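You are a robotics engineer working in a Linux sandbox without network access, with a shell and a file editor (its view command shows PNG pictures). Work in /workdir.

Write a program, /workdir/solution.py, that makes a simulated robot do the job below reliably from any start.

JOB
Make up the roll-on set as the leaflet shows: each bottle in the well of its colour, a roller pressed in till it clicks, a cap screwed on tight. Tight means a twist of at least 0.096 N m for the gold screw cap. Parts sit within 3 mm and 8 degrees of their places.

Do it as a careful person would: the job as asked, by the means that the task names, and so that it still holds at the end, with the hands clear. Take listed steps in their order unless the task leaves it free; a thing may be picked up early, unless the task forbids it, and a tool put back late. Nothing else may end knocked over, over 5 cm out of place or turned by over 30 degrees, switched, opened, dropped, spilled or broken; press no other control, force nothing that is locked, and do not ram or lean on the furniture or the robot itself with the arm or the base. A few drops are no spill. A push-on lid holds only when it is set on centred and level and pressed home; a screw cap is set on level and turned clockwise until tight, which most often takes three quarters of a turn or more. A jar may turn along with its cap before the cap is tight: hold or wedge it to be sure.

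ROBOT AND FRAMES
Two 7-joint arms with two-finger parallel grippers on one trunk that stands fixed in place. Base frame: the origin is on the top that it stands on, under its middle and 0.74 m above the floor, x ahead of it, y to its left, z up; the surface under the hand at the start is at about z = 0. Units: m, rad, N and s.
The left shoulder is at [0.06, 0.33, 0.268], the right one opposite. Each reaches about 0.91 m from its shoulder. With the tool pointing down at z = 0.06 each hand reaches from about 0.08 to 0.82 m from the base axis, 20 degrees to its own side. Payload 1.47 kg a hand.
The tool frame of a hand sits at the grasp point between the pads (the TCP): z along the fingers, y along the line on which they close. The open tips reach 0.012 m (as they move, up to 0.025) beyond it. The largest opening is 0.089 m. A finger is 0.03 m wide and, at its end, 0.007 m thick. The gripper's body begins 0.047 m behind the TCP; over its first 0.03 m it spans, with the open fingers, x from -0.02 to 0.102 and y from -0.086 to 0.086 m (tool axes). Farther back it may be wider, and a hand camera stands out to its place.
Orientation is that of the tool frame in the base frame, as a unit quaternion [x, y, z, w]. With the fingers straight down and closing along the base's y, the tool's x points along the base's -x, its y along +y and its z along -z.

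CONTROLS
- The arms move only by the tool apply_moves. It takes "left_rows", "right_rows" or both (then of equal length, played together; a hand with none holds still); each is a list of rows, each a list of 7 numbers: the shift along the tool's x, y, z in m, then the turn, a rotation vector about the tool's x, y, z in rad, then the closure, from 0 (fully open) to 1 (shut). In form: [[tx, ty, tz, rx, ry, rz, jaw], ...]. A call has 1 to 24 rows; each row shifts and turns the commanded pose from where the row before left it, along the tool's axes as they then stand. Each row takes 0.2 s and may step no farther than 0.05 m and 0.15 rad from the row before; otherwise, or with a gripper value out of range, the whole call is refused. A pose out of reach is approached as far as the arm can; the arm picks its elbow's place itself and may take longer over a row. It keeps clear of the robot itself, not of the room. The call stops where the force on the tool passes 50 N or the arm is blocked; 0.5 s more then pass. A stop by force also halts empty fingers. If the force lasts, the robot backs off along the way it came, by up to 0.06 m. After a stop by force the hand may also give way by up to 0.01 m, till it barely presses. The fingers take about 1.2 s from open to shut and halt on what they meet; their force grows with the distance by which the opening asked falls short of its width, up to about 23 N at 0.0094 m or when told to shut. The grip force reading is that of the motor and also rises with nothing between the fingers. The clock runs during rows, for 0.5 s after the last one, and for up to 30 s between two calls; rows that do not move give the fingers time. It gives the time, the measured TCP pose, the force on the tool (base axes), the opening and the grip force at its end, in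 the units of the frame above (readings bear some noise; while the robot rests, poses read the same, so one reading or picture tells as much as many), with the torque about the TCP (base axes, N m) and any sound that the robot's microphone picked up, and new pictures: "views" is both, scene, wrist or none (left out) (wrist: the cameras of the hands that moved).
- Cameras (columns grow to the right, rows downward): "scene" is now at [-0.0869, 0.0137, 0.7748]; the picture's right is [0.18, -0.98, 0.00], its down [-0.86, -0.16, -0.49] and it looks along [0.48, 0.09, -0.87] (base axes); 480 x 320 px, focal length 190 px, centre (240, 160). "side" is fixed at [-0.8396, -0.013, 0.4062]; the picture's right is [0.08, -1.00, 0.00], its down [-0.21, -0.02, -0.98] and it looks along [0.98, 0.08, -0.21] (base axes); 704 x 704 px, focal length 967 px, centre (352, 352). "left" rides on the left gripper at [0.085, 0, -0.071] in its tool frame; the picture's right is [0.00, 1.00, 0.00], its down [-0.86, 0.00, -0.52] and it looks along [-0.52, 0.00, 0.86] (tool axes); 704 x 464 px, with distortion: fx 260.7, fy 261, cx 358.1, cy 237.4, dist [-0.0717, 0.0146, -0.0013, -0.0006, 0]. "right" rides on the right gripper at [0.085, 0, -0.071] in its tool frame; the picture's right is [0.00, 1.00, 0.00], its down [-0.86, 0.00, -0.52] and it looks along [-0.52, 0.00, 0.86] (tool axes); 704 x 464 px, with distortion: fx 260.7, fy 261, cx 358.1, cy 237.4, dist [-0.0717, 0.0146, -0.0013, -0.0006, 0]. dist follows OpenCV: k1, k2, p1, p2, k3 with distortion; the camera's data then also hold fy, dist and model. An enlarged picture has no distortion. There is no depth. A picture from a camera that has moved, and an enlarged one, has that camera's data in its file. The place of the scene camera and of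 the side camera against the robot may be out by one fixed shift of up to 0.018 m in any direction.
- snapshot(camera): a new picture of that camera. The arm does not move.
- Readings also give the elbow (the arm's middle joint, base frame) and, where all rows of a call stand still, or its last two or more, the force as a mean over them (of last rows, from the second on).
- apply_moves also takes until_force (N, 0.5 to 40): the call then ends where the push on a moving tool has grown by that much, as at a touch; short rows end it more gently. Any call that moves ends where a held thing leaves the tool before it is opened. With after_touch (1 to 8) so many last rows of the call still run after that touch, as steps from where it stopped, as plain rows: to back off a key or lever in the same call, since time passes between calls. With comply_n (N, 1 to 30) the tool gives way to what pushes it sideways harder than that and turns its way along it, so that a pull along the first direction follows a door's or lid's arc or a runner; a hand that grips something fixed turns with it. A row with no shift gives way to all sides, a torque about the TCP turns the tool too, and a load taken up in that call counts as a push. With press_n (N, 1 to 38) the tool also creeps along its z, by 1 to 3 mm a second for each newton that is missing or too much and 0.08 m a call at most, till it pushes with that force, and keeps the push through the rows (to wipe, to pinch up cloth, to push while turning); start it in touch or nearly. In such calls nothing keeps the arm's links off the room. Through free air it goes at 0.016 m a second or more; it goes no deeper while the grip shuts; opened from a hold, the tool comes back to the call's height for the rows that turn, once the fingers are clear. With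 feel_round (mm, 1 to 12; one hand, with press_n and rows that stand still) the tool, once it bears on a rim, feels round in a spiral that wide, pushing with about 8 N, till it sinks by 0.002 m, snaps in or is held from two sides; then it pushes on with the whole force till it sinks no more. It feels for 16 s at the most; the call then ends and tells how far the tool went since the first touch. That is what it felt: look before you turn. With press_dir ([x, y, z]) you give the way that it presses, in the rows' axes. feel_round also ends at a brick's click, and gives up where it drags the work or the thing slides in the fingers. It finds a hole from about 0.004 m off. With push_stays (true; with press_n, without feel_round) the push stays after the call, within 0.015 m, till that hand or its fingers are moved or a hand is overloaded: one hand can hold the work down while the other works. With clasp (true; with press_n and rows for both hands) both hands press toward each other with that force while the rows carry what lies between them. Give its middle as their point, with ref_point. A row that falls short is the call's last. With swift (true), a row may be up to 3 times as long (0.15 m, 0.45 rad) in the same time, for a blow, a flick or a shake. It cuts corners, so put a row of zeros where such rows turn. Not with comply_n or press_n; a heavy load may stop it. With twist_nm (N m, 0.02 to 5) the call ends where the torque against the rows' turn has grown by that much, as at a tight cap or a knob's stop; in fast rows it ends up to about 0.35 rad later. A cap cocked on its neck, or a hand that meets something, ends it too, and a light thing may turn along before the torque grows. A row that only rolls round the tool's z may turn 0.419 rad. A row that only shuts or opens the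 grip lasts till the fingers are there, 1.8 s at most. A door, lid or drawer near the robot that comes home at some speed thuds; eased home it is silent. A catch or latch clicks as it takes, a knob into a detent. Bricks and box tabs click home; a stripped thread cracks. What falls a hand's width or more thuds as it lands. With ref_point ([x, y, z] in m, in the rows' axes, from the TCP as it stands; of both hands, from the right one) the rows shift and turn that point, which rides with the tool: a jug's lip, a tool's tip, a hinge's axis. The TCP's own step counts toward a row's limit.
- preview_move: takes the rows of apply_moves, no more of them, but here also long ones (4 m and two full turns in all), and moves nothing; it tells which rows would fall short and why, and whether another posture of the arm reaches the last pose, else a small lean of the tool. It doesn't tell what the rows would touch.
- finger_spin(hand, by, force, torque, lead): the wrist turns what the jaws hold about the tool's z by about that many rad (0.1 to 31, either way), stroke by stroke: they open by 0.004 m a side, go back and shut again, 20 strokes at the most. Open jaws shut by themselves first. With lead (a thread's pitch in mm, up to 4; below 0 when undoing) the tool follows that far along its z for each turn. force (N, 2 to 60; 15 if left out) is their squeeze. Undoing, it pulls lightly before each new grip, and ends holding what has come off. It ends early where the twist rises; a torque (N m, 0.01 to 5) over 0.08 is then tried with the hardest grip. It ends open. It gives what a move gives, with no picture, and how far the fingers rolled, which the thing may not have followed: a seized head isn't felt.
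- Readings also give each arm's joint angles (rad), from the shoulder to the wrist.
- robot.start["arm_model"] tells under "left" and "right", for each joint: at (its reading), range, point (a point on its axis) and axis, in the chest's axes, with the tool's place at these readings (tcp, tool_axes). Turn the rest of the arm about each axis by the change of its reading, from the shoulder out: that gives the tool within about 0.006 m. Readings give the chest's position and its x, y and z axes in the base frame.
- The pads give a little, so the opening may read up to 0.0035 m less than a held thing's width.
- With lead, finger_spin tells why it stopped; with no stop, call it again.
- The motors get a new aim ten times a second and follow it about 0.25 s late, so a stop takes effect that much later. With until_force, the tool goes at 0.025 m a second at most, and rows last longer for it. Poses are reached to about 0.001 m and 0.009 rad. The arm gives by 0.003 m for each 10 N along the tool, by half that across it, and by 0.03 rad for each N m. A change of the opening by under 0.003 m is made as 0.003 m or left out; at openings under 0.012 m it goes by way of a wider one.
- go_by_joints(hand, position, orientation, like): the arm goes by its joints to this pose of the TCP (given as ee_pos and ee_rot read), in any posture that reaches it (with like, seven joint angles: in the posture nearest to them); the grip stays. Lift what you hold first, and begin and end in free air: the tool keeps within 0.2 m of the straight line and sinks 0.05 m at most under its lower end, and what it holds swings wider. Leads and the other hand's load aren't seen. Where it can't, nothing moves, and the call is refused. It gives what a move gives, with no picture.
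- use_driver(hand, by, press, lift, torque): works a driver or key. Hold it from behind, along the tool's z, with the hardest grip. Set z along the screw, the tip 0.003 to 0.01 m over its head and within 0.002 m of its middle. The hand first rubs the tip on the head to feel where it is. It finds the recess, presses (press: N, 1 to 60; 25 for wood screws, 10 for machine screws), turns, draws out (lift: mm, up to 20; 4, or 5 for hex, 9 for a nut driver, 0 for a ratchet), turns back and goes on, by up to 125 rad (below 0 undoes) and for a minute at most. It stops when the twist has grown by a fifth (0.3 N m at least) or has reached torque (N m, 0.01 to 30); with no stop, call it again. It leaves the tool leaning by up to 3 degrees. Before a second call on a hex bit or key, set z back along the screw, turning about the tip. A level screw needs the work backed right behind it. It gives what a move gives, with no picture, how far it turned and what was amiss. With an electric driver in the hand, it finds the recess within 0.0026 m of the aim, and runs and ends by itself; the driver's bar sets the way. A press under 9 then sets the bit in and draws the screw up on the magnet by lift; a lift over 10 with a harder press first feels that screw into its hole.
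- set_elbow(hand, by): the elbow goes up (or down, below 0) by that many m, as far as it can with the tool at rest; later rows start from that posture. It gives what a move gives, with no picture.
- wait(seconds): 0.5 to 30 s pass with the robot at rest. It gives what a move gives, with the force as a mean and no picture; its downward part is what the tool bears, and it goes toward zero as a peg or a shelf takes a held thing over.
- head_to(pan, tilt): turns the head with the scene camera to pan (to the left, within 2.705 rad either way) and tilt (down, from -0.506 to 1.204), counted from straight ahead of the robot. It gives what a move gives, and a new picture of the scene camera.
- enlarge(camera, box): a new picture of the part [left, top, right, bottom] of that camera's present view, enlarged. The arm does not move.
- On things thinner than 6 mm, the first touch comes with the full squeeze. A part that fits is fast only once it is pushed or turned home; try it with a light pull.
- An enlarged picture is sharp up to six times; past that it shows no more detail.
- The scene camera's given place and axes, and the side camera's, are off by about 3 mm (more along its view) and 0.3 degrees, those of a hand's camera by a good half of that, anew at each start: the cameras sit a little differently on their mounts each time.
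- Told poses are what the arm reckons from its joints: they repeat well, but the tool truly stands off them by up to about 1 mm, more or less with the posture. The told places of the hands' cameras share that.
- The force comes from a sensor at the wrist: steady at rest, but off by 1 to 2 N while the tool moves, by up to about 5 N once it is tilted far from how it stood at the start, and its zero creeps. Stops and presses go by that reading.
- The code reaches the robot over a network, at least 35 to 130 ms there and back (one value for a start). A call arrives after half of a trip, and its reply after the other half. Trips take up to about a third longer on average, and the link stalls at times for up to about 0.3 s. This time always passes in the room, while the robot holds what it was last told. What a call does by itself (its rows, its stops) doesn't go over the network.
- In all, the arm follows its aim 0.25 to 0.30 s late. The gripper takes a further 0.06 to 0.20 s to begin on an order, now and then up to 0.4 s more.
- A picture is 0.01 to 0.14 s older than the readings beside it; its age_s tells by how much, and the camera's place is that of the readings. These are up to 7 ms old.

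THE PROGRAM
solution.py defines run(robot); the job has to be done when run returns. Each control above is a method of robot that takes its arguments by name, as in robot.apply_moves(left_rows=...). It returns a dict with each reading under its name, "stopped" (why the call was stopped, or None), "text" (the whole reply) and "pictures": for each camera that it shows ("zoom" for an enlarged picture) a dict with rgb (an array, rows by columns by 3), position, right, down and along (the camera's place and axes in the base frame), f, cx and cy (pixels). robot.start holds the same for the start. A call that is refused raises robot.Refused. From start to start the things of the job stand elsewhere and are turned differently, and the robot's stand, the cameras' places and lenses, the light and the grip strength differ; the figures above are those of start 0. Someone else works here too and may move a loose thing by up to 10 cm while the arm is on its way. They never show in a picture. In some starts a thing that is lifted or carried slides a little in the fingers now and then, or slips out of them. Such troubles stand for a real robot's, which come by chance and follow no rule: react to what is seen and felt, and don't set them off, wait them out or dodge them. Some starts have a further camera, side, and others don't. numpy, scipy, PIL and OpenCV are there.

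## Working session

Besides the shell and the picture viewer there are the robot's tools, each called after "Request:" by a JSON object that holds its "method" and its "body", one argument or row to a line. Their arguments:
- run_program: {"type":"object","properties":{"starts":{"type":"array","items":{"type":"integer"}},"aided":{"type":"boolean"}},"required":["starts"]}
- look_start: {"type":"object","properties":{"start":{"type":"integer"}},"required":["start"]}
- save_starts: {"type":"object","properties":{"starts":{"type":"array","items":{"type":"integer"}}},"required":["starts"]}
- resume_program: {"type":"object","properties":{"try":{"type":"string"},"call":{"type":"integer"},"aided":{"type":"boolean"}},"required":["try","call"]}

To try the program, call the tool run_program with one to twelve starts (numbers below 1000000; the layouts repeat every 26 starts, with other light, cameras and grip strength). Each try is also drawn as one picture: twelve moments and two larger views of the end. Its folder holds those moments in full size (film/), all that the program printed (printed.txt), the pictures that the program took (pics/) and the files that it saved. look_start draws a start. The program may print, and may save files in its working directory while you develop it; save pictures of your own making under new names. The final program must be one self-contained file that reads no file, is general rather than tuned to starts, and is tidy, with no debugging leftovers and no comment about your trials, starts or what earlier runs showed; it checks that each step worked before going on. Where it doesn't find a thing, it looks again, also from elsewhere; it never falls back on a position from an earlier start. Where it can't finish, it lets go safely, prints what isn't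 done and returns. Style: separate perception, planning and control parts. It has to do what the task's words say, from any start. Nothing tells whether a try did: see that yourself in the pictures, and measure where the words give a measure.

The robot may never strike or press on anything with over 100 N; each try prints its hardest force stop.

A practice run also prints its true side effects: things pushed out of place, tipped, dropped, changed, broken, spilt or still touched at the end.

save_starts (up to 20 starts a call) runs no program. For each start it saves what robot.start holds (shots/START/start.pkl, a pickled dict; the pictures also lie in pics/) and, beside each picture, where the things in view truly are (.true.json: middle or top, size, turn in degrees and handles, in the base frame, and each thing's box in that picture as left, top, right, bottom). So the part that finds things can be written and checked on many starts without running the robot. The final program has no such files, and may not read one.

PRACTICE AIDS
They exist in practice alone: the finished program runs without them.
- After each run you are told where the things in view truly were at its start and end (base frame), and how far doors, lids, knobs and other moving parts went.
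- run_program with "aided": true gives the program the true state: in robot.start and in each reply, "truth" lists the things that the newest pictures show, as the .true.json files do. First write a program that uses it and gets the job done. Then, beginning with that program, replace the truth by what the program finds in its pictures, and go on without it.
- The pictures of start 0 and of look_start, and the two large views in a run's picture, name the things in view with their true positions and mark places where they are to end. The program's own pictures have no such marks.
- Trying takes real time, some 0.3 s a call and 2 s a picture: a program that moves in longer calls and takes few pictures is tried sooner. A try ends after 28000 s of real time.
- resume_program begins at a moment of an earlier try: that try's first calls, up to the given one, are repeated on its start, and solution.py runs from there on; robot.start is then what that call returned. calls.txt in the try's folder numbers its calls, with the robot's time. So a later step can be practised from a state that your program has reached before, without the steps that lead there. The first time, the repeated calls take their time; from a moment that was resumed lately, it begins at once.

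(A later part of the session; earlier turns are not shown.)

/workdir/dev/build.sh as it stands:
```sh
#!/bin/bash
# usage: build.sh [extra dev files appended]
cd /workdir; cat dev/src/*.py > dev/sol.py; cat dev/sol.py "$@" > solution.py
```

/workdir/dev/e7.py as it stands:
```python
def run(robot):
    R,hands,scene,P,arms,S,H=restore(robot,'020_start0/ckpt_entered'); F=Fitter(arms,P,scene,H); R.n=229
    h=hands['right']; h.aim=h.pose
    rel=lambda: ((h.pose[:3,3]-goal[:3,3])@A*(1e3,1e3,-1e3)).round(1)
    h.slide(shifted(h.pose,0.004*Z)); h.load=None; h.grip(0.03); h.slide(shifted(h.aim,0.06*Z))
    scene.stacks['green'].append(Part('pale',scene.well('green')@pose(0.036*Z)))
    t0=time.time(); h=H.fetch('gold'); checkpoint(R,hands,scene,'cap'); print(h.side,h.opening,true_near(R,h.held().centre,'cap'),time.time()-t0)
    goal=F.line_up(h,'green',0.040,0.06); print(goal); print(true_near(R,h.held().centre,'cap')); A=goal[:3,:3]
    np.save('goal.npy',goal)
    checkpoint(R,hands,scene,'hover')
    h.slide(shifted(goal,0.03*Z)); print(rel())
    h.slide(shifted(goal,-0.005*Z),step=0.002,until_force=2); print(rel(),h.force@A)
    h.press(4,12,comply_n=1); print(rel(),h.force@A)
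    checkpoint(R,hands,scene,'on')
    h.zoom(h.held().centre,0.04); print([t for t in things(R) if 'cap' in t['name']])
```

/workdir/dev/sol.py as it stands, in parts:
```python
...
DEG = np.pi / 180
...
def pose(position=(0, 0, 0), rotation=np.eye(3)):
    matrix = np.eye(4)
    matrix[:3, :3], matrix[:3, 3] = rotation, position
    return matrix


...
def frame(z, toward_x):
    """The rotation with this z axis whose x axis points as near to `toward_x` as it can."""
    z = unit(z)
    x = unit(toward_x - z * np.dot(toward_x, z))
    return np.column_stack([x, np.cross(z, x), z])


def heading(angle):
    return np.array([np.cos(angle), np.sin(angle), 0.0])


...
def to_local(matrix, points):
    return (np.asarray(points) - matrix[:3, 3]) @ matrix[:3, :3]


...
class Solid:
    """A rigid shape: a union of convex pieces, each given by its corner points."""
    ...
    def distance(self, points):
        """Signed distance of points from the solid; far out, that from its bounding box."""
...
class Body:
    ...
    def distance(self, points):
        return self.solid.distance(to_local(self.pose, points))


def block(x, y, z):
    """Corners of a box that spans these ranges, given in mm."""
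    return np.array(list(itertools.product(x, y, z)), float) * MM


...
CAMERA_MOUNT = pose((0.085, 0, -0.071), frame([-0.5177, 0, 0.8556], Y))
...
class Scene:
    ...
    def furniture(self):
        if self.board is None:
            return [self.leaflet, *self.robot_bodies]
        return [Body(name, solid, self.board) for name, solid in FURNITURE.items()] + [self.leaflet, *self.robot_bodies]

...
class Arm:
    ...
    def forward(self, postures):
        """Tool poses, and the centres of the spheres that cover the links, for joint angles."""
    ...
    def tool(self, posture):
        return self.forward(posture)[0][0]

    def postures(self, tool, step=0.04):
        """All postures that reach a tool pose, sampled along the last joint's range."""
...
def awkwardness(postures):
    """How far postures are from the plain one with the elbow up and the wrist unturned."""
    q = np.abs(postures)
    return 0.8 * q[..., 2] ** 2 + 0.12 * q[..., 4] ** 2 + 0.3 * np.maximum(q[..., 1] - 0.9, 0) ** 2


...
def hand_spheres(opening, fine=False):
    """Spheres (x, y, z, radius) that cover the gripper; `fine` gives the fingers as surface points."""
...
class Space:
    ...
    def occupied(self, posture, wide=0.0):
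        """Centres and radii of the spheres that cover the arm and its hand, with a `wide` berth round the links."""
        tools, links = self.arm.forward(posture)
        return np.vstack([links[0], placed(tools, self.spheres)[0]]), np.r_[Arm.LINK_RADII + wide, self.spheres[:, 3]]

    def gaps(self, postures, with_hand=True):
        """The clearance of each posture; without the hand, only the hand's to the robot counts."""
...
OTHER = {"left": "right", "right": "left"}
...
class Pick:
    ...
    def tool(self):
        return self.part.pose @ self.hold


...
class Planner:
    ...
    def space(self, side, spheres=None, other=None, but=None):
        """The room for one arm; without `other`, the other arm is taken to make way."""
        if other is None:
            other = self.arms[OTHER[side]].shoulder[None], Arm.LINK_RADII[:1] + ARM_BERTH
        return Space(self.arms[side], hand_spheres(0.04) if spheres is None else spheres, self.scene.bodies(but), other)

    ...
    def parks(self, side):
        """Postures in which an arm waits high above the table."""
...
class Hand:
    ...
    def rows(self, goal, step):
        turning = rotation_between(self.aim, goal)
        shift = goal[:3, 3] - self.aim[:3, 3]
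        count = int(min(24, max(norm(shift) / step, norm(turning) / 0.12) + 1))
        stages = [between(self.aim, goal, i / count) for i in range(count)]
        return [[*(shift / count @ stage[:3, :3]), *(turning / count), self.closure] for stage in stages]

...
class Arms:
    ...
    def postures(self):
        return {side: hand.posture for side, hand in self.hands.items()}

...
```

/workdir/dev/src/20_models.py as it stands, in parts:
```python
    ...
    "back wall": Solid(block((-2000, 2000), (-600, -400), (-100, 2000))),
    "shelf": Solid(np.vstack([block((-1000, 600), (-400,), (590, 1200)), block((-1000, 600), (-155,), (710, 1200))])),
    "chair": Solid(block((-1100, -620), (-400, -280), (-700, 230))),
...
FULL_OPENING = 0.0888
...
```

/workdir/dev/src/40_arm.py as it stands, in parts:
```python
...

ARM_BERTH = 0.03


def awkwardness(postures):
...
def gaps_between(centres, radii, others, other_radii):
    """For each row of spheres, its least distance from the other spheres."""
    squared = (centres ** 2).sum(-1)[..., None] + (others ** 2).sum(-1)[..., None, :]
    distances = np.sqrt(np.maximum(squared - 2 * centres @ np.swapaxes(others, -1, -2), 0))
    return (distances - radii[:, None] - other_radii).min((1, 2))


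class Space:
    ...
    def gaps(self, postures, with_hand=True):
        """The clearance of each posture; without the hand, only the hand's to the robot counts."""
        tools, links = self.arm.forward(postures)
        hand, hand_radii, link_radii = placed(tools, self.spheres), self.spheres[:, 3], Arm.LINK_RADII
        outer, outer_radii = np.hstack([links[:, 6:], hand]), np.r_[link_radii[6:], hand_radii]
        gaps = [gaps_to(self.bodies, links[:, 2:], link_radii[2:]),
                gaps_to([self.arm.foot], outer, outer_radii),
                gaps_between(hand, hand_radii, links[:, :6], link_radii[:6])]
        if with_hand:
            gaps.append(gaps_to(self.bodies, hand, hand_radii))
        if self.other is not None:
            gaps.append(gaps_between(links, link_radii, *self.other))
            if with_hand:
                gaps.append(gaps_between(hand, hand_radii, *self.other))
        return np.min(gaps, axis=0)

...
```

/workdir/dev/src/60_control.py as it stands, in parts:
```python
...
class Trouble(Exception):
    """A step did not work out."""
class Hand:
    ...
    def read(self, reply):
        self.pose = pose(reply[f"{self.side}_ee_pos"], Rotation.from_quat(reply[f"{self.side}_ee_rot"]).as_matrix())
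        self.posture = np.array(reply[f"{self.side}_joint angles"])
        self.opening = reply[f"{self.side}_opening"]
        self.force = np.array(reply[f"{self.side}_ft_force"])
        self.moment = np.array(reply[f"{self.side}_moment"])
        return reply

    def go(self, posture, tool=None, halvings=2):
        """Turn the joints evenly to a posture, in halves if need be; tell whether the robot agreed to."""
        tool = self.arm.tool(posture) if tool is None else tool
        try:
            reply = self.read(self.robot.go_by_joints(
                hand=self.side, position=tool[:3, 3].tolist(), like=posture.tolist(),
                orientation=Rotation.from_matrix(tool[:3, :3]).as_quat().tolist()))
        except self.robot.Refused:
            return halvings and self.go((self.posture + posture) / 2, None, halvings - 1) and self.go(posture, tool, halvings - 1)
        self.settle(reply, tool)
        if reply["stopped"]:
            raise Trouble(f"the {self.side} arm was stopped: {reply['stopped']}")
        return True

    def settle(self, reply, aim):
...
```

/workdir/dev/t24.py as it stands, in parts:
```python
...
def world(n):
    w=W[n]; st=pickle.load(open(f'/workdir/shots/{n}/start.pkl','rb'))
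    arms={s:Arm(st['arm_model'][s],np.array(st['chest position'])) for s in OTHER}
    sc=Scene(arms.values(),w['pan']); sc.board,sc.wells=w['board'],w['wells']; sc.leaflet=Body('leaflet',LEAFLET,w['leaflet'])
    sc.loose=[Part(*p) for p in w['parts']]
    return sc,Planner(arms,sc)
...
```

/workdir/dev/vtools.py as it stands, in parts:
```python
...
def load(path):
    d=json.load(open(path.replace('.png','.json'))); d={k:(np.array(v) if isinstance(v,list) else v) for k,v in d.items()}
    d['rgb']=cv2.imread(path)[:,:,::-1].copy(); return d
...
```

```bash
cd /workdir/dev; grep stopped ../runs/028_start0/trace.txt | cut -d'>' -f2 | cut -c1-220; cat > t28.py <<'E'
from t24 import *
np.set_printoptions(precision=2,suppress=True,linewidth=220)
sc,P=world(0); A=P.arms['right']; rows=[]
for run in ('027_start0','028_start0'):
  D=pickle.load(open('/workdir/runs/%s/moves.pkl'%run,'rb'))
  for i,(q0,q,got,ok,dt) in enumerate(D[:3] if run[2]=='7' else D):
    T,L=A.forward(np.linspace(q0,q,25))
    if ok=='stopped': print(i,'tcp',to_local(sc.board,A.tool(got)[:3,3]),'wrist',to_local(sc.board,A.forward(got)[1][0,7]),'cam',to_local(sc.board,(A.tool(got)@CAMERA_MOUNT)[:3,3])); continue
    bad=ok=='refused' or np.abs(got-q).max()>0.3
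    rows.append((L[-1,3,0],L[0,3,0],bad,i,L[-1,3],L[-1,7],T[-1,:3,3],q))
for r in sorted(rows,key=lambda r:r[0])[:40]: print('%.3f %.3f'%r[:2],*r[2:])
E
python3 t28.py
```

```text
 [0.1788, -0.0327, 0.8492] [-0.11, -0.663, 0.157, 1.37, 1.363, 1.524, -0.449] [0.3, -0.1, 1.0] 0.0357 stopped (right hand): the arm was blocked (forearm on something outside); the commanded pose is now the measured one
 [0.1809, -0.0305, 0.8405] [-0.072, -0.66, 0.162, 1.375, 1.307, 1.515, -0.429] [-0.5, 0.4, 1.5] 0.0357 stopped (right hand): the arm was blocked (forearm on something outside); the commanded pose is now the measured one
 [0.1728, -0.0235, 0.8415] [-0.049, -0.66, 0.169, 1.386, 1.335, 1.51, -0.424] [0.3, -0.2, 1.2] 0.0357 stopped (right hand): the arm was blocked; the commanded pose is now the measured one
 [0.1835, -0.0284, 0.8322] [-0.028, -0.663, 0.166, 1.391, 1.253, 1.492, -0.417] [-0.3, 0.2, 1.6] 0.0357 stopped (right hand): the arm was blocked; the commanded pose is now the measured one
 [0.195, -0.0037, 0.7251] [0.443, -0.648, 0.178, 1.55, 0.703, 1.379, -1.257] [0.1, 0.3, 0.9] 0.0357 stopped (right hand): the arm was blocked; the commanded pose is now the measured one
 [0.2112, 0.0061, 0.6978] [0.482, -0.613, 0.188, 1.576, 0.625, 1.368, -1.127] [1.9, -3.2, 1.3] 0.0357 stopped (right hand): the arm was blocked; the commanded pose is now the measured one
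 [0.2771, 0.0083, 0.6918] [0.298, -0.593, 0.274, 1.606, 0.595, 1.239, -0.253] [0.5, 0.4, 1.0] 0.0357 stopped (right hand): the arm was blocked; the commanded pose is now the measured one
 [0.3751, -0.0887, 0.8125] [0.684, -0.475, 0.314, 1.716, -1.607, 1.168, -1.602] [-0.9, 1.1, 1.2] 0.0352 stopped (right hand): the force on the tool passed its limit at 60 N (the readings are from after the stop); the com
 [0.3719, -0.0911, 0.8138] [0.689, -0.497, 0.297, 1.716, -1.553, 1.127, -1.588] [-0.3, -0.6, 1.8] 0.0324 stopped (right hand): the force on the tool passed its limit at 58 N (the readings are from after the stop); the co
 [0.375, -0.0907, 0.8132] [0.717, -0.452, 0.302, 1.646, -1.499, 1.201, -1.606] [-1.8, -0.3, 0.0] 0.0297 stopped (right hand): the force on the tool passed its limit at 61 N (the readings are from after the stop); the com
 [0.3761, -0.0937, 0.8137] [0.726, -0.442, 0.293, 1.597, -1.414, 1.211, -1.587] [-1.0, 0.3, -0.3] 0.0265 stopped (right hand): the force on the tool passed its limit at 60 N (the readings are from after the stop); the co
 [0.3754, -0.0977, 0.815] [0.733, -0.431, 0.286, 1.545, -1.33, 1.229, -1.573] [-1.1, -0.2, -0.8] 0.0237 stopped (right hand): the force on the tool passed its limit at 55 N (the readings are from after the stop); the com
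 [0.3754, -0.0996, 0.8157] [0.737, -0.421, 0.281, 1.503, -1.269, 1.244, -1.552] [-0.2, 0.8, 0.3] 0.02 stopped (right hand): the force on the tool passed its limit at 50 N (the readings are from after the stop); the comma
 [0.3763, -0.1037, 0.8161] [0.742, -0.405, 0.271, 1.447, -1.189, 1.267, -1.536] [0.1, 0.5, 1.0] 0.0173 stopped (right hand): the force on the tool passed its limit at 56 N (the readings are from after the stop); the comm
26 tcp [-0.23 -0.    0.85] wrist [-0.47 -0.11  0.84] cam [-0.27 -0.05  0.94]
27 tcp [-0.23 -0.    0.84] wrist [-0.47 -0.11  0.84] cam [-0.26 -0.05  0.94]
28 tcp [-0.23  0.01  0.84] wrist [-0.46 -0.11  0.84] cam [-0.26 -0.04  0.94]
29 tcp [-0.23 -0.    0.83] wrist [-0.46 -0.11  0.84] cam [-0.25 -0.05  0.93]
43 tcp [-0.2   0.01  0.72] wrist [-0.43 -0.09  0.8 ] cam [-0.25  0.04  0.82]
44 tcp [-0.18  0.    0.7 ] wrist [-0.4  -0.09  0.79] cam [-0.22  0.03  0.8 ]
103 tcp [-0.13 -0.04  0.69] wrist [-0.37 -0.09  0.78] cam [-0.14 -0.06  0.8 ]
177 tcp [-0.13 -0.18  0.81] wrist [-0.32 -0.02  0.73] cam [-0.14 -0.13  0.71]
178 tcp [-0.14 -0.18  0.81] wrist [-0.33 -0.03  0.73] cam [-0.15 -0.13  0.72]
179 tcp [-0.13 -0.18  0.81] wrist [-0.33 -0.02  0.74] cam [-0.15 -0.12  0.72]
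180 tcp [-0.14 -0.19  0.81] wrist [-0.33 -0.03  0.76] cam [-0.15 -0.12  0.73]
181 tcp [-0.14 -0.19  0.81] wrist [-0.34 -0.03  0.77] cam [-0.15 -0.11  0.73]
182 tcp [-0.14 -0.19  0.82] wrist [-0.34 -0.03  0.78] cam [-0.15 -0.11  0.74]
183 tcp [-0.14 -0.19  0.82] wrist [-0.35 -0.03  0.79] cam [-0.15 -0.1   0.75]
-0.147 0.009 True 2 [-0.15 -0.5   0.4 ] [-0.15 -0.31  0.69] [-0.27 -0.23  0.48] [ 0.77 -1.28  0.42  1.9   1.21  2.37 -0.71]
-0.138 -0.086 False 63 [-0.14 -0.34  0.49] [ 0.14 -0.13  0.47] [ 0.13 -0.03  0.23] [ 0.21 -0.86  0.66  2.6   0.87  1.48  1.11]
-0.132 -0.087 False 37 [-0.13 -0.39  0.49] [-0.08 -0.22  0.79] [ 0.13 -0.08  0.74] [ 0.39 -0.9   0.41  1.49 -0.01  1.46  0.78]
-0.129 -0.027 False 13 [-0.13 -0.37  0.49] [-0.06 -0.19  0.79] [ 0.09 -0.06  0.96] [ 0.34 -0.87  0.44  1.54 -0.87  0.49  0.15]
-0.128 -0.110 True 15 [-0.13 -0.37  0.49] [-0.08 -0.18  0.78] [-0.09 -0.03  1.  ] [ 0.36 -0.86  0.52  1.48  2.85  0.65  1.49]
-0.128 -0.109 False 72 [-0.13 -0.37  0.5 ] [ 0.08 -0.08  0.5 ] [ 0.11 -0.1   0.25] [ 0.38 -0.82  0.74  2.43  0.39  1.67 -0.01]
-0.126 -0.046 False 109 [-0.13 -0.36  0.5 ] [ 0.01 -0.19  0.77] [-0.    0.02  0.63] [ 0.26 -0.85  0.37  1.65  1.07  1.82  2.73]
-0.126 -0.101 False 137 [-0.13 -0.36  0.5 ] [ 0.   -0.15  0.75] [0.12 0.07 0.69] [ 0.29 -0.84  0.5   1.71  0.67  1.12  1.37]
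-0.125 -0.015 False 5 [-0.13 -0.39  0.49] [ 0.06 -0.17  0.69] [0.21 0.03 0.76] [ 0.4  -0.87  0.37  2.   -1.89  0.1   2.93]
-0.125 -0.099 False 126 [-0.12 -0.4   0.49] [ 0.06 -0.12  0.56] [ 0.25 -0.01  0.43] [ 0.52 -0.88  0.55  2.37 -0.12  0.95  1.69]
-0.124 -0.106 False 167 [-0.12 -0.37  0.5 ] [ 0.1  -0.12  0.59] [0.29 0.06 0.6 ] [ 0.36 -0.83  0.53  2.26  0.34  0.36  0.21]
-0.123 -0.011 False 115 [-0.12 -0.39  0.5 ] [-0.02 -0.18  0.77] [ 0.11 -0.    0.64] [ 0.41 -0.86  0.43  1.66  0.37  1.49 -0.48]
-0.122 -0.077 False 155 [-0.12 -0.39  0.49] [-0.   -0.22  0.77] [ 0.07 -0.02  0.62] [ 0.43 -0.87  0.32  1.69  0.61  1.66 -0.15]
-0.122 -0.088 True 24 [-0.12 -0.4   0.49] [ 0.08 -0.16  0.64] [0.11 0.1  0.66] [ 0.47 -0.88  0.39  2.18  1.72  0.96 -0.44]
-0.122 -0.107 False 41 [-0.12 -0.35  0.5 ] [-0.04 -0.26  0.83] [ 0.02 -0.01  0.81] [ 0.19 -0.83  0.24  1.35  1.07  1.51 -1.81]
-0.119 -0.099 False 98 [-0.12 -0.29  0.5 ] [ 0.1  -0.19  0.75] [ 0.05 -0.02  0.57] [-0.11 -0.82  0.36  1.75  1.19  2.28  1.56]
-0.118 -0.047 False 84 [-0.12 -0.37  0.5 ] [ 0.04 -0.09  0.63] [0.27 0.03 0.6 ] [ 0.41 -0.8   0.62  2.07 -0.56  0.88  1.72]
-0.117 -0.035 False 77 [-0.12 -0.39  0.5 ] [ 0.07 -0.19  0.71] [0.14 0.04 0.62] [ 0.43 -0.85  0.31  1.95  0.9   1.28 -0.12]
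-0.117 -0.038 True 172 [-0.12 -0.35  0.51] [ 0.04 -0.11  0.71] [ 0.23 -0.08  0.89] [ 0.26 -0.79  0.56  1.8  -1.79  0.92 -0.71]
-0.117 -0.113 False 32 [-0.12 -0.35  0.51] [ 0.02 -0.08  0.69] [-0.04  0.17  0.65] [ 0.29 -0.77  0.67  1.85  1.59  1.24  1.55]
-0.117 -0.100 False 158 [-0.12 -0.42  0.49] [-0.14 -0.26  0.8 ] [-0.08 -0.05  0.94] [ 0.61 -0.89  0.47  1.42  0.3   0.63 -0.66]
-0.117 -0.071 False 135 [-0.12 -0.4   0.5 ] [ 0.02 -0.17  0.73] [ 0.26 -0.07  0.74] [ 0.47 -0.85  0.4   1.85 -0.59  0.96 -0.8 ]
-0.117 -0.094 False 153 [-0.12 -0.37  0.5 ] [-0.06 -0.28  0.84] [-0.03 -0.04  0.93] [ 0.3  -0.83  0.22  1.31  1.28  1.16 -0.25]
-0.116 -0.081 False 160 [-0.12 -0.42  0.49] [-0.07 -0.23  0.79] [ 0.03 -0.01  0.88] [ 0.55 -0.88  0.39  1.56  0.5   0.76 -1.26]
-0.114 -0.105 False 18 [-0.11 -0.41  0.49] [ 0.04 -0.18  0.7 ] [ 0.23 -0.    0.71] [ 0.54 -0.87  0.36  1.97 -0.12  0.73  0.41]
-0.114 -0.056 False 45 [-0.11 -0.38  0.5 ] [ 0.06 -0.08  0.55] [0.24 0.1  0.51] [ 0.47 -0.79  0.66  2.32 -0.55  0.45  0.42]
-0.113 -0.120 True 156 [-0.11 -0.37  0.51] [ 0.11 -0.1   0.54] [0.27 0.1  0.54] [ 0.39 -0.78  0.61  2.38 -0.02  0.15  0.02]
-0.113 -0.078 False 149 [-0.11 -0.39  0.5 ] [ 0.09 -0.15  0.65] [0.24 0.06 0.7 ] [ 0.46 -0.82  0.41  2.11  1.5   0.44 -1.73]
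-0.112 -0.079 False 164 [-0.11 -0.41  0.5 ] [-0.01 -0.19  0.75] [ 0.13 -0.12  0.95] [ 0.55 -0.85  0.41  1.74  1.18 -0.23  2.58]
-0.112 -0.085 False 31 [-0.11 -0.42  0.49] [ 0.01 -0.27  0.79] [ 0.11 -0.05  0.69] [ 0.54 -0.89  0.2   1.66  0.51  1.48 -0.01]
-0.111 -0.107 False 101 [-0.11 -0.31  0.51] [ 0.01 -0.18  0.82] [0.14 0.04 0.8 ] [-0.01 -0.78  0.39  1.41  0.93  1.29 -0.4 ]
-0.110 -0.095 False 142 [-0.11 -0.4   0.5 ] [-0.03 -0.25  0.81] [ 0.03 -0.09  0.62] [ 0.49 -0.84  0.28  1.51  0.54  2.01  0.97]
-0.109 -0.069 False 40 [-0.11 -0.4   0.5 ] [ 0.07 -0.22  0.75] [ 0.13 -0.01  0.61] [ 0.44 -0.83  0.23  1.83  0.74  1.54 -0.19]
-0.109 -0.062 False 71 [-0.11 -0.33  0.51] [ 0.16 -0.13  0.63] [0.31 0.05 0.74] [ 0.15 -0.76  0.5   2.13 -0.32 -0.12  0.98]
-0.109 -0.130 False 14 [-0.11 -0.37  0.51] [-0.11 -0.3   0.85] [ 0.07 -0.11  0.86] [ 0.29 -0.79  0.24  1.09  0.4   1.48 -0.27]
-0.109 -0.078 False 106 [-0.11 -0.39  0.51] [-0.08 -0.18  0.79] [0.   0.05 0.87] [ 0.49 -0.79  0.53  1.49  0.52  0.71 -0.3 ]
-0.109 -0.093 False 61 [-0.11 -0.41  0.5 ] [-0.04 -0.18  0.75] [0.08 0.03 0.85] [ 0.57 -0.83  0.47  1.69  0.02  0.57 -0.41]
-0.108 -0.079 False 162 [-0.11 -0.34  0.51] [ 0.11 -0.1   0.65] [0.31 0.07 0.66] [ 0.22 -0.74  0.58  2.01  0.07  0.45  1.37]
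-0.108 -0.110 False 150 [-0.11 -0.39  0.51] [ 0.11 -0.18  0.69] [ 0.27 -0.02  0.55] [ 0.43 -0.81  0.31  2.02  0.28  1.17  0.14]
-0.107 -0.108 False 121 [-0.11 -0.43  0.49] [ 0.07 -0.17  0.63] [ 0.26 -0.    0.55] [ 0.64 -0.89  0.33  2.22 -0.05  0.85 -1.21]
```

```bash
cd /workdir; python3 - <<'E'
p='dev/src/20_models.py'; s=open(p).read()
s=s.replace('''block((-1000, 600), (-155,), (710, 1200))])),''','''block((-1000, 600), (-100,), (710, 1200))])),
    "headroom": Solid(block((-2000, 2000), (-2000, 2000), (760, 1200))),''')
open(p,'w').write(s)
p='dev/src/40_arm.py'; s=open(p).read()
s=s.replace('''                gaps_between(hand, hand_radii, links[:, :6], link_radii[:6])]''','''                gaps_between(hand, hand_radii, links[:, :6], link_radii[:6]),
                links[:, 3, 0] - ELBOW_LIMIT]''')
s=s.replace("ARM_BERTH = 0.03\n","ARM_BERTH = 0.03\nELBOW_LIMIT = -0.105\n")
open(p,'w').write(s)
p='dev/src/60_control.py'; s=open(p).read()
s=s.replace('''            raise Trouble(f"the {self.side} arm was stopped: {reply['stopped']}")
        return True
''','''            raise Trouble(f"the {self.side} arm was stopped: {reply['stopped']}")
        return np.abs(self.posture - posture).max() < 0.5
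''').replace("tell whether the robot agreed to.","tell whether the arm got there.")
open(p,'w').write(s)
E
dev/build.sh dev/log.py dev/e7.py; cd dev;  export OMP_NUM_THREADS=1 OPENBLAS_NUM_THREADS=1; python3 - <<'E'
from t24 import *
for n in range(26):
    sc,P=world(n); print(n,[len(list(P.parks(s))) for s in OTHER],end='; ')
E
```

```text
0 [5, 0]; 1 [5, 0]; 2 [5, 0]; 3 [5, 0]; 4 [5, 0]; 5 [5, 0]; 6 [5, 0]; 7 [4, 0]; 8 [5, 0]; 9 [5, 0]; 10 [5, 0]; 11 [4, 0]; 12 [5, 0]; 13 [5, 0]; 14 [5, 0]; 15 [5, 0]; 16 [4, 0]; 17 [5, 0]; 18 [4, 0]; 19 [5, 0]; 20 [5, 0]; 21 [5, 0]; 22 [5, 0]; 23 [5, 0]; 24 [5, 0]; 25 [4, 0]; 
```

Request:
{"method": "resume_program", "body": {
  "try": "021_start0",
  "call": 229,
  "aided": true
}}

```text
start 0: the program crashed; ended at 334 s after 12 calls; force stops 0; side effects: oils cap is still touched; picture: runs/029_start0/film.png
truly, at the start (base frame, m): purple roll-on bottle middle [0.515, 0.125, 0.014], turned -111.0 degrees; blue roll-on bottle middle [0.506, 0.377, 0.042], turned -155.0 degrees; green roll-on bottle middle [0.197, -0.107, 0.042], turned 68.0 degrees; red roll-on bottle middle [0.392, 0.03, 0.014], turned 139.0 degrees; roller ball insert middle [0.55, 0.215, 0.008], turned 30.0 degrees; roller ball insert middle [0.393, 0.312, 0.009], turned -177.0 degrees; roller ball insert middle [0.317, -0.034, 0.009], turned -140.0 degrees; roller ball insert middle [0.168, -0.159, 0.008], turned -6.0 degrees; gold screw cap middle [0.587, 0.378, 0.022], turned 45.0 degrees; gold screw cap middle [0.603, 0.307, 0.022], turned -43.0 degrees; gold screw cap middle [0.139, 0.074, 0.016], turned 107.0 degrees; gold screw cap middle [0.114, -0.066, 0.022], turned -118.0 degrees; roll-on set leaflet middle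 [0.556, -0.018, 0.133], turned -134.0 degrees; marble oil stand middle [0.339, 0.134, 0.024], turned -135.0 degrees; roll-on board middle [0.339, 0.134, 0.011], turned -135.0 degrees
truly, at the end (base frame, m): purple roll-on bottle middle [0.408, 0.202, 0.052], turned 135.0 degrees; blue roll-on bottle middle [0.363, 0.157, 0.052], turned 135.0 degrees; green roll-on bottle middle [0.317, 0.112, 0.052], turned 135.0 degrees; red roll-on bottle middle [0.271, 0.066, 0.052], turned 45.0 degrees; roller ball insert middle [0.55, 0.215, 0.008], turned 30.0 degrees; roller ball insert middle [0.393, 0.312, 0.009], turned -152.0 degrees; roller ball insert middle [0.317, 0.112, 0.088], turned 149.0 degrees; roller ball insert middle [0.168, -0.159, 0.008], turned -6.0 degrees; gold screw cap middle [0.587, 0.378, 0.022], turned 45.0 degrees; gold screw cap middle [0.409, 0.041, 0.11], turned 33.0 degrees; gold screw cap middle [0.139, 0.074, 0.016], turned 107.0 degrees; gold screw cap middle [0.114, -0.066, 0.022], turned -118.0 degrees; roll-on set leaflet middle [0.556, -0.018, 0.133], turned -134.0 degrees; marble oil stand middle [0.34, 0.134, 0.024], turned -135.0 degrees; roll-on board middle [0.339, 0.134, 0.011], turned -135.0 degrees
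Traceback (most recent call last):
  File "solution.py", line 1743, in run
    t0=time.time(); h=H.fetch('gold'); checkpoint(R,hands,scene,'cap'); print(h.side,h.opening,true_near(R,h.held().centre,'cap'),time.time()-t0)
                      ~~~~~~~^^^^^^^^
  File "solution.py", line 1528, in fetch
    return self.pass_on(hand)
           ~~~~~~~~~~~~^^^^^^
  File "solution.py", line 1575, in pass_on
    self.arms.travel(taker, meeting[1])
    ~~~~~~~~~~~~~~~~^^^^^^^^^^^^^^^^^^^
  File "solution.py", line 1402, in travel
    raise Trouble(f"there is no clear way for the {hand.side} arm")
<run_path>.Trouble: there is no clear way for the right arm
```

```bash
cd /workdir; sed -i 's/(-400,), (590, 1200)), block((-1000, 600), (-100,), (710, 1200))/(-400,), (650, 1200)), block((-1000, 600), (-110,), (730, 1200))/' dev/src/20_models.py; dev/build.sh dev/log.py dev/e7.py; cd dev;  export OMP_NUM_THREADS=1 OPENBLAS_NUM_THREADS=1; python3 - <<'E'
from t24 import *
for n in (0,7,19):
  sc,P=world(n)
  for side in OTHER:
    arm=P.arms[side]; sp=P.space(side,hand_spheres(FULL_OPENING)); outward=np.sign(arm.shoulder[1])
    for deg,radius,z in itertools.product((-30,-10,10,50,100),(0.24,0.3),(0.34,)):
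        way=heading(outward*deg*DEG); Q=arm.postures(pose(arm.shoulder*(1,1,0)+radius*way+z*Z,frame(-Z,-way))); q=Q[np.argmin(awkwardness(Q))]
        c,r=sp.occupied(q); g={b.name:(b.distance(c[2:])-r[2:]).min() for b in sc.furniture() if b.name!='arm foot'}; k=min(g,key=g.get)
        print(n,side,deg,radius,q.round(1),'gap %.0f'%(sp.gaps(q)[0]*1e3),k,'%.0f'%(g[k]*1e3),'elbow %.3f'%c[3,0])
E
```

```text
0 left -30 0.24 [ 0.1 -0.9  0.2  2.4  0.2  1.6  2.9] gap -22 headroom 115 elbow -0.127
0 left -30 0.3 [ 0.  -0.7  0.4  2.3  0.2  1.5  2.9] gap 24 headroom 100 elbow -0.081
0 left -10 0.24 [-0.2 -0.9  0.2  2.4  0.2  1.6  2.9] gap -14 headroom 115 elbow -0.119
0 left -10 0.3 [-0.3 -0.7  0.4  2.3  0.2  1.5  2.9] gap 38 headroom 100 elbow -0.067
0 left 10 0.24 [-0.6 -0.9  0.2  2.4  0.2  1.6  2.9] gap 15 headroom 115 elbow -0.090
0 left 10 0.3 [-0.7 -0.7  0.4  2.3  0.2  1.5  2.9] gap 44 headroom 100 elbow -0.037
0 left 50 0.24 [-1.3 -0.9  0.2  2.4  0.2  1.6  2.9] gap 38 mast 38 elbow 0.018
0 left 50 0.3 [-1.4 -0.7  0.4  2.3  0.2  1.5  2.9] gap 50 mast 73 elbow 0.052
0 left 100 0.24 [-2.2 -0.9  0.2  2.4  0.2  1.6  2.9] gap 32 headroom 115 elbow 0.173
0 left 100 0.3 [-2.3 -0.7  0.4  2.3  0.2  1.5  2.9] gap 44 headroom 100 elbow 0.163
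0 right -30 0.24 [ 0.9 -0.9 -0.2  2.4 -0.2  1.6 -2.9] gap 5 shelf 5 elbow -0.042
0 right -30 0.3 [ 1.  -0.7 -0.4  2.3 -0.2  1.5 -2.9] gap -10 shelf -10 elbow 0.004
0 right -10 0.24 [ 0.6 -0.9 -0.2  2.4 -0.2  1.6 -2.9] gap 5 shelf 5 elbow -0.090
0 right -10 0.3 [ 0.7 -0.7 -0.4  2.3 -0.2  1.5 -2.9] gap -10 shelf -10 elbow -0.037
0 right 10 0.24 [ 0.2 -0.9 -0.2  2.4 -0.2  1.6 -2.9] gap -14 shelf 5 elbow -0.119
0 right 10 0.3 [ 0.3 -0.7 -0.4  2.3 -0.2  1.5 -2.9] gap -32 back wall -32 elbow -0.067
0 right 50 0.24 [-0.5 -0.9 -0.2  2.4 -0.2  1.6 -2.9] gap -27 back wall -27 elbow -0.113
0 right 50 0.3 [-0.4 -0.7 -0.4  2.3 -0.2  1.5 -2.9] gap -87 back wall -87 elbow -0.078
0 right 100 0.24 [-1.3 -0.9 -0.2  2.4 -0.2  1.6 -2.9] gap 5 shelf 5 elbow 0.005
0 right 100 0.3 [-1.2 -0.7 -0.4  2.3 -0.2  1.5 -2.9] gap 2 shelf 2 elbow -0.003
7 left -30 0.24 [ 0.1 -0.9  0.2  2.4  0.2  1.6  2.9] gap -23 headroom 115 elbow -0.128
7 left -30 0.3 [ 0.  -0.7  0.4  2.3  0.2  1.5  2.9] gap 24 headroom 100 elbow -0.081
7 left -10 0.24 [-0.2 -0.9  0.2  2.4  0.2  1.6  2.9] gap -14 headroom 115 elbow -0.119
7 left -10 0.3 [-0.3 -0.7  0.4  2.3  0.2  1.5  2.9] gap 38 headroom 100 elbow -0.067
7 left 10 0.24 [-0.6 -0.9  0.2  2.4  0.2  1.6  2.9] gap 15 headroom 115 elbow -0.090
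7 left 10 0.3 [-0.7 -0.7  0.4  2.3  0.2  1.5  2.9] gap 43 headroom 100 elbow -0.038
7 left 50 0.24 [-1.3 -0.9  0.2  2.4  0.2  1.6  2.9] gap 33 mast 33 elbow 0.018
7 left 50 0.3 [-1.4 -0.7  0.4  2.3  0.2  1.5  2.9] gap 50 mast 75 elbow 0.051
7 left 100 0.24 [-2.2 -0.9  0.2  2.4  0.2  1.6  2.9] gap 32 headroom 115 elbow 0.173
7 left 100 0.3 [-2.3 -0.7  0.4  2.3  0.2  1.5  2.9] gap 43 headroom 100 elbow 0.163
7 right -30 0.24 [ 0.9 -0.9 -0.2  2.4 -0.2  1.6 -2.9] gap 5 shelf 5 elbow -0.042
7 right -30 0.3 [ 1.  -0.7 -0.4  2.3 -0.2  1.5 -2.9] gap -10 shelf -10 elbow 0.004
7 right -10 0.24 [ 0.6 -0.9 -0.2  2.4 -0.2  1.6 -2.9] gap 5 shelf 5 elbow -0.090
7 right -10 0.3 [ 0.7 -0.7 -0.4  2.3 -0.2  1.5 -2.9] gap -10 shelf -10 elbow -0.038
7 right 10 0.24 [ 0.2 -0.9 -0.2  2.4 -0.2  1.6 -2.9] gap -15 shelf 5 elbow -0.120
7 right 10 0.3 [ 0.3 -0.7 -0.4  2.3 -0.2  1.5 -2.9] gap -34 back wall -34 elbow -0.067
7 right 50 0.24 [-0.5 -0.9 -0.2  2.4 -0.2  1.6 -2.9] gap -30 back wall -30 elbow -0.113
7 right 50 0.3 [-0.4 -0.7 -0.4  2.3 -0.2  1.5 -2.9] gap -90 back wall -90 elbow -0.078
7 right 100 0.24 [-1.3 -0.9 -0.2  2.4 -0.2  1.6 -2.9] gap 5 shelf 5 elbow 0.005
7 right 100 0.3 [-1.2 -0.7 -0.4  2.3 -0.2  1.5 -2.9] gap 2 shelf 2 elbow -0.004
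19 left -30 0.24 [ 0.1 -0.9  0.2  2.4  0.2  1.6  2.9] gap -22 headroom 115 elbow -0.127
19 left -30 0.3 [ 0.  -0.7  0.4  2.3  0.2  1.5  2.9] gap 24 headroom 100 elbow -0.081
19 left -10 0.24 [-0.2 -0.9  0.2  2.4  0.2  1.6  2.9] gap -14 headroom 115 elbow -0.119
19 left -10 0.3 [-0.3 -0.7  0.4  2.3  0.2  1.5  2.9] gap 38 headroom 100 elbow -0.067
19 left 10 0.24 [-0.6 -0.9  0.2  2.4  0.2  1.6  2.9] gap 16 headroom 115 elbow -0.089
19 left 10 0.3 [-0.7 -0.7  0.4  2.3  0.2  1.5  2.9] gap 43 headroom 100 elbow -0.037
19 left 50 0.24 [-1.3 -0.9  0.2  2.4  0.2  1.6  2.9] gap 43 mast 51 elbow 0.018
19 left 50 0.3 [-1.4 -0.7  0.4  2.3  0.2  1.5  2.9] gap 50 headroom 100 elbow 0.052
19 left 100 0.24 [-2.2 -0.9  0.2  2.4  0.2  1.6  2.9] gap 32 headroom 115 elbow 0.173
19 left 100 0.3 [-2.3 -0.7  0.4  2.3  0.2  1.5  2.9] gap 43 headroom 100 elbow 0.163
19 right -30 0.24 [ 0.9 -0.9 -0.2  2.4 -0.2  1.6 -2.9] gap 5 shelf 5 elbow -0.042
19 right -30 0.3 [ 1.  -0.7 -0.4  2.3 -0.2  1.5 -2.9] gap -10 shelf -10 elbow 0.004
19 right -10 0.24 [ 0.6 -0.9 -0.2  2.4 -0.2  1.6 -2.9] gap 5 shelf 5 elbow -0.090
19 right -10 0.3 [ 0.7 -0.7 -0.4  2.3 -0.2  1.5 -2.9] gap -10 shelf -10 elbow -0.037
19 right 10 0.24 [ 0.2 -0.9 -0.2  2.4 -0.2  1.6 -2.9] gap -14 shelf 5 elbow -0.119
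19 right 10 0.3 [ 0.3 -0.7 -0.4  2.3 -0.2  1.5 -2.9] gap -10 shelf -10 elbow -0.067
19 right 50 0.24 [-0.5 -0.9 -0.2  2.4 -0.2  1.6 -2.9] gap -8 shelf 5 elbow -0.113
19 right 50 0.3 [-0.4 -0.7 -0.4  2.3 -0.2  1.5 -2.9] gap -39 back wall -39 elbow -0.078
19 right 100 0.24 [-1.3 -0.9 -0.2  2.4 -0.2  1.6 -2.9] gap 5 shelf 5 elbow 0.005
19 right 100 0.3 [-1.2 -0.7 -0.4  2.3 -0.2  1.5 -2.9] gap 5 shelf 5 elbow -0.003
```

```bash
cd /workdir; ls; ls dev dev/src; wc -l dev/src/*.py; cat dev/build.sh
```

```text
dev
layouts.txt
pics
runs
shots
solution.py
start0
dev:
build.sh
data.py
e1.py
e2.py
e3.py
e4.py
e5.py
e6.py
e7.py
e8.py
fits.pkl
g1.py
kin0.py
log.py
m1.png
m2.png
mont.py
shapefit.py
sol.py
src
t1.py
t10.py
t11.py
t12.py
t13.py
t14.py
t15.py
t16.out
t16.py
t17.py
t18.py
t19.py
t2.py
t20.py
t21.py
t22.py
t23.py
t24.py
t25.py
t26.py
t27.py
t28.py
t3.py
t4.py
t5.py
t6.py
t7.py
t8.py
t9.py
topview.py
vtools.py
worlds.pkl
xlib.py

dev/src:
10_geometry.py
20_models.py
30_view.py
32_find.py
34_parts.py
36_scene.py
40_arm.py
50_plan.py
60_control.py
70_job.py
75_fit.py
  145 dev/src/10_geometry.py
  105 dev/src/20_models.py
  226 dev/src/30_view.py
   68 dev/src/32_find.py
  158 dev/src/34_parts.py
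   31 dev/src/36_scene.py
  268 dev/src/40_arm.py
  272 dev/src/50_plan.py
  144 dev/src/60_control.py
  205 dev/src/70_job.py
   53 dev/src/75_fit.py
 1675 total
#!/bin/bash
# usage: build.sh [extra dev files appended]
cd /workdir; cat dev/src/*.py > dev/sol.py; cat dev/sol.py "$@" > solution.py
```

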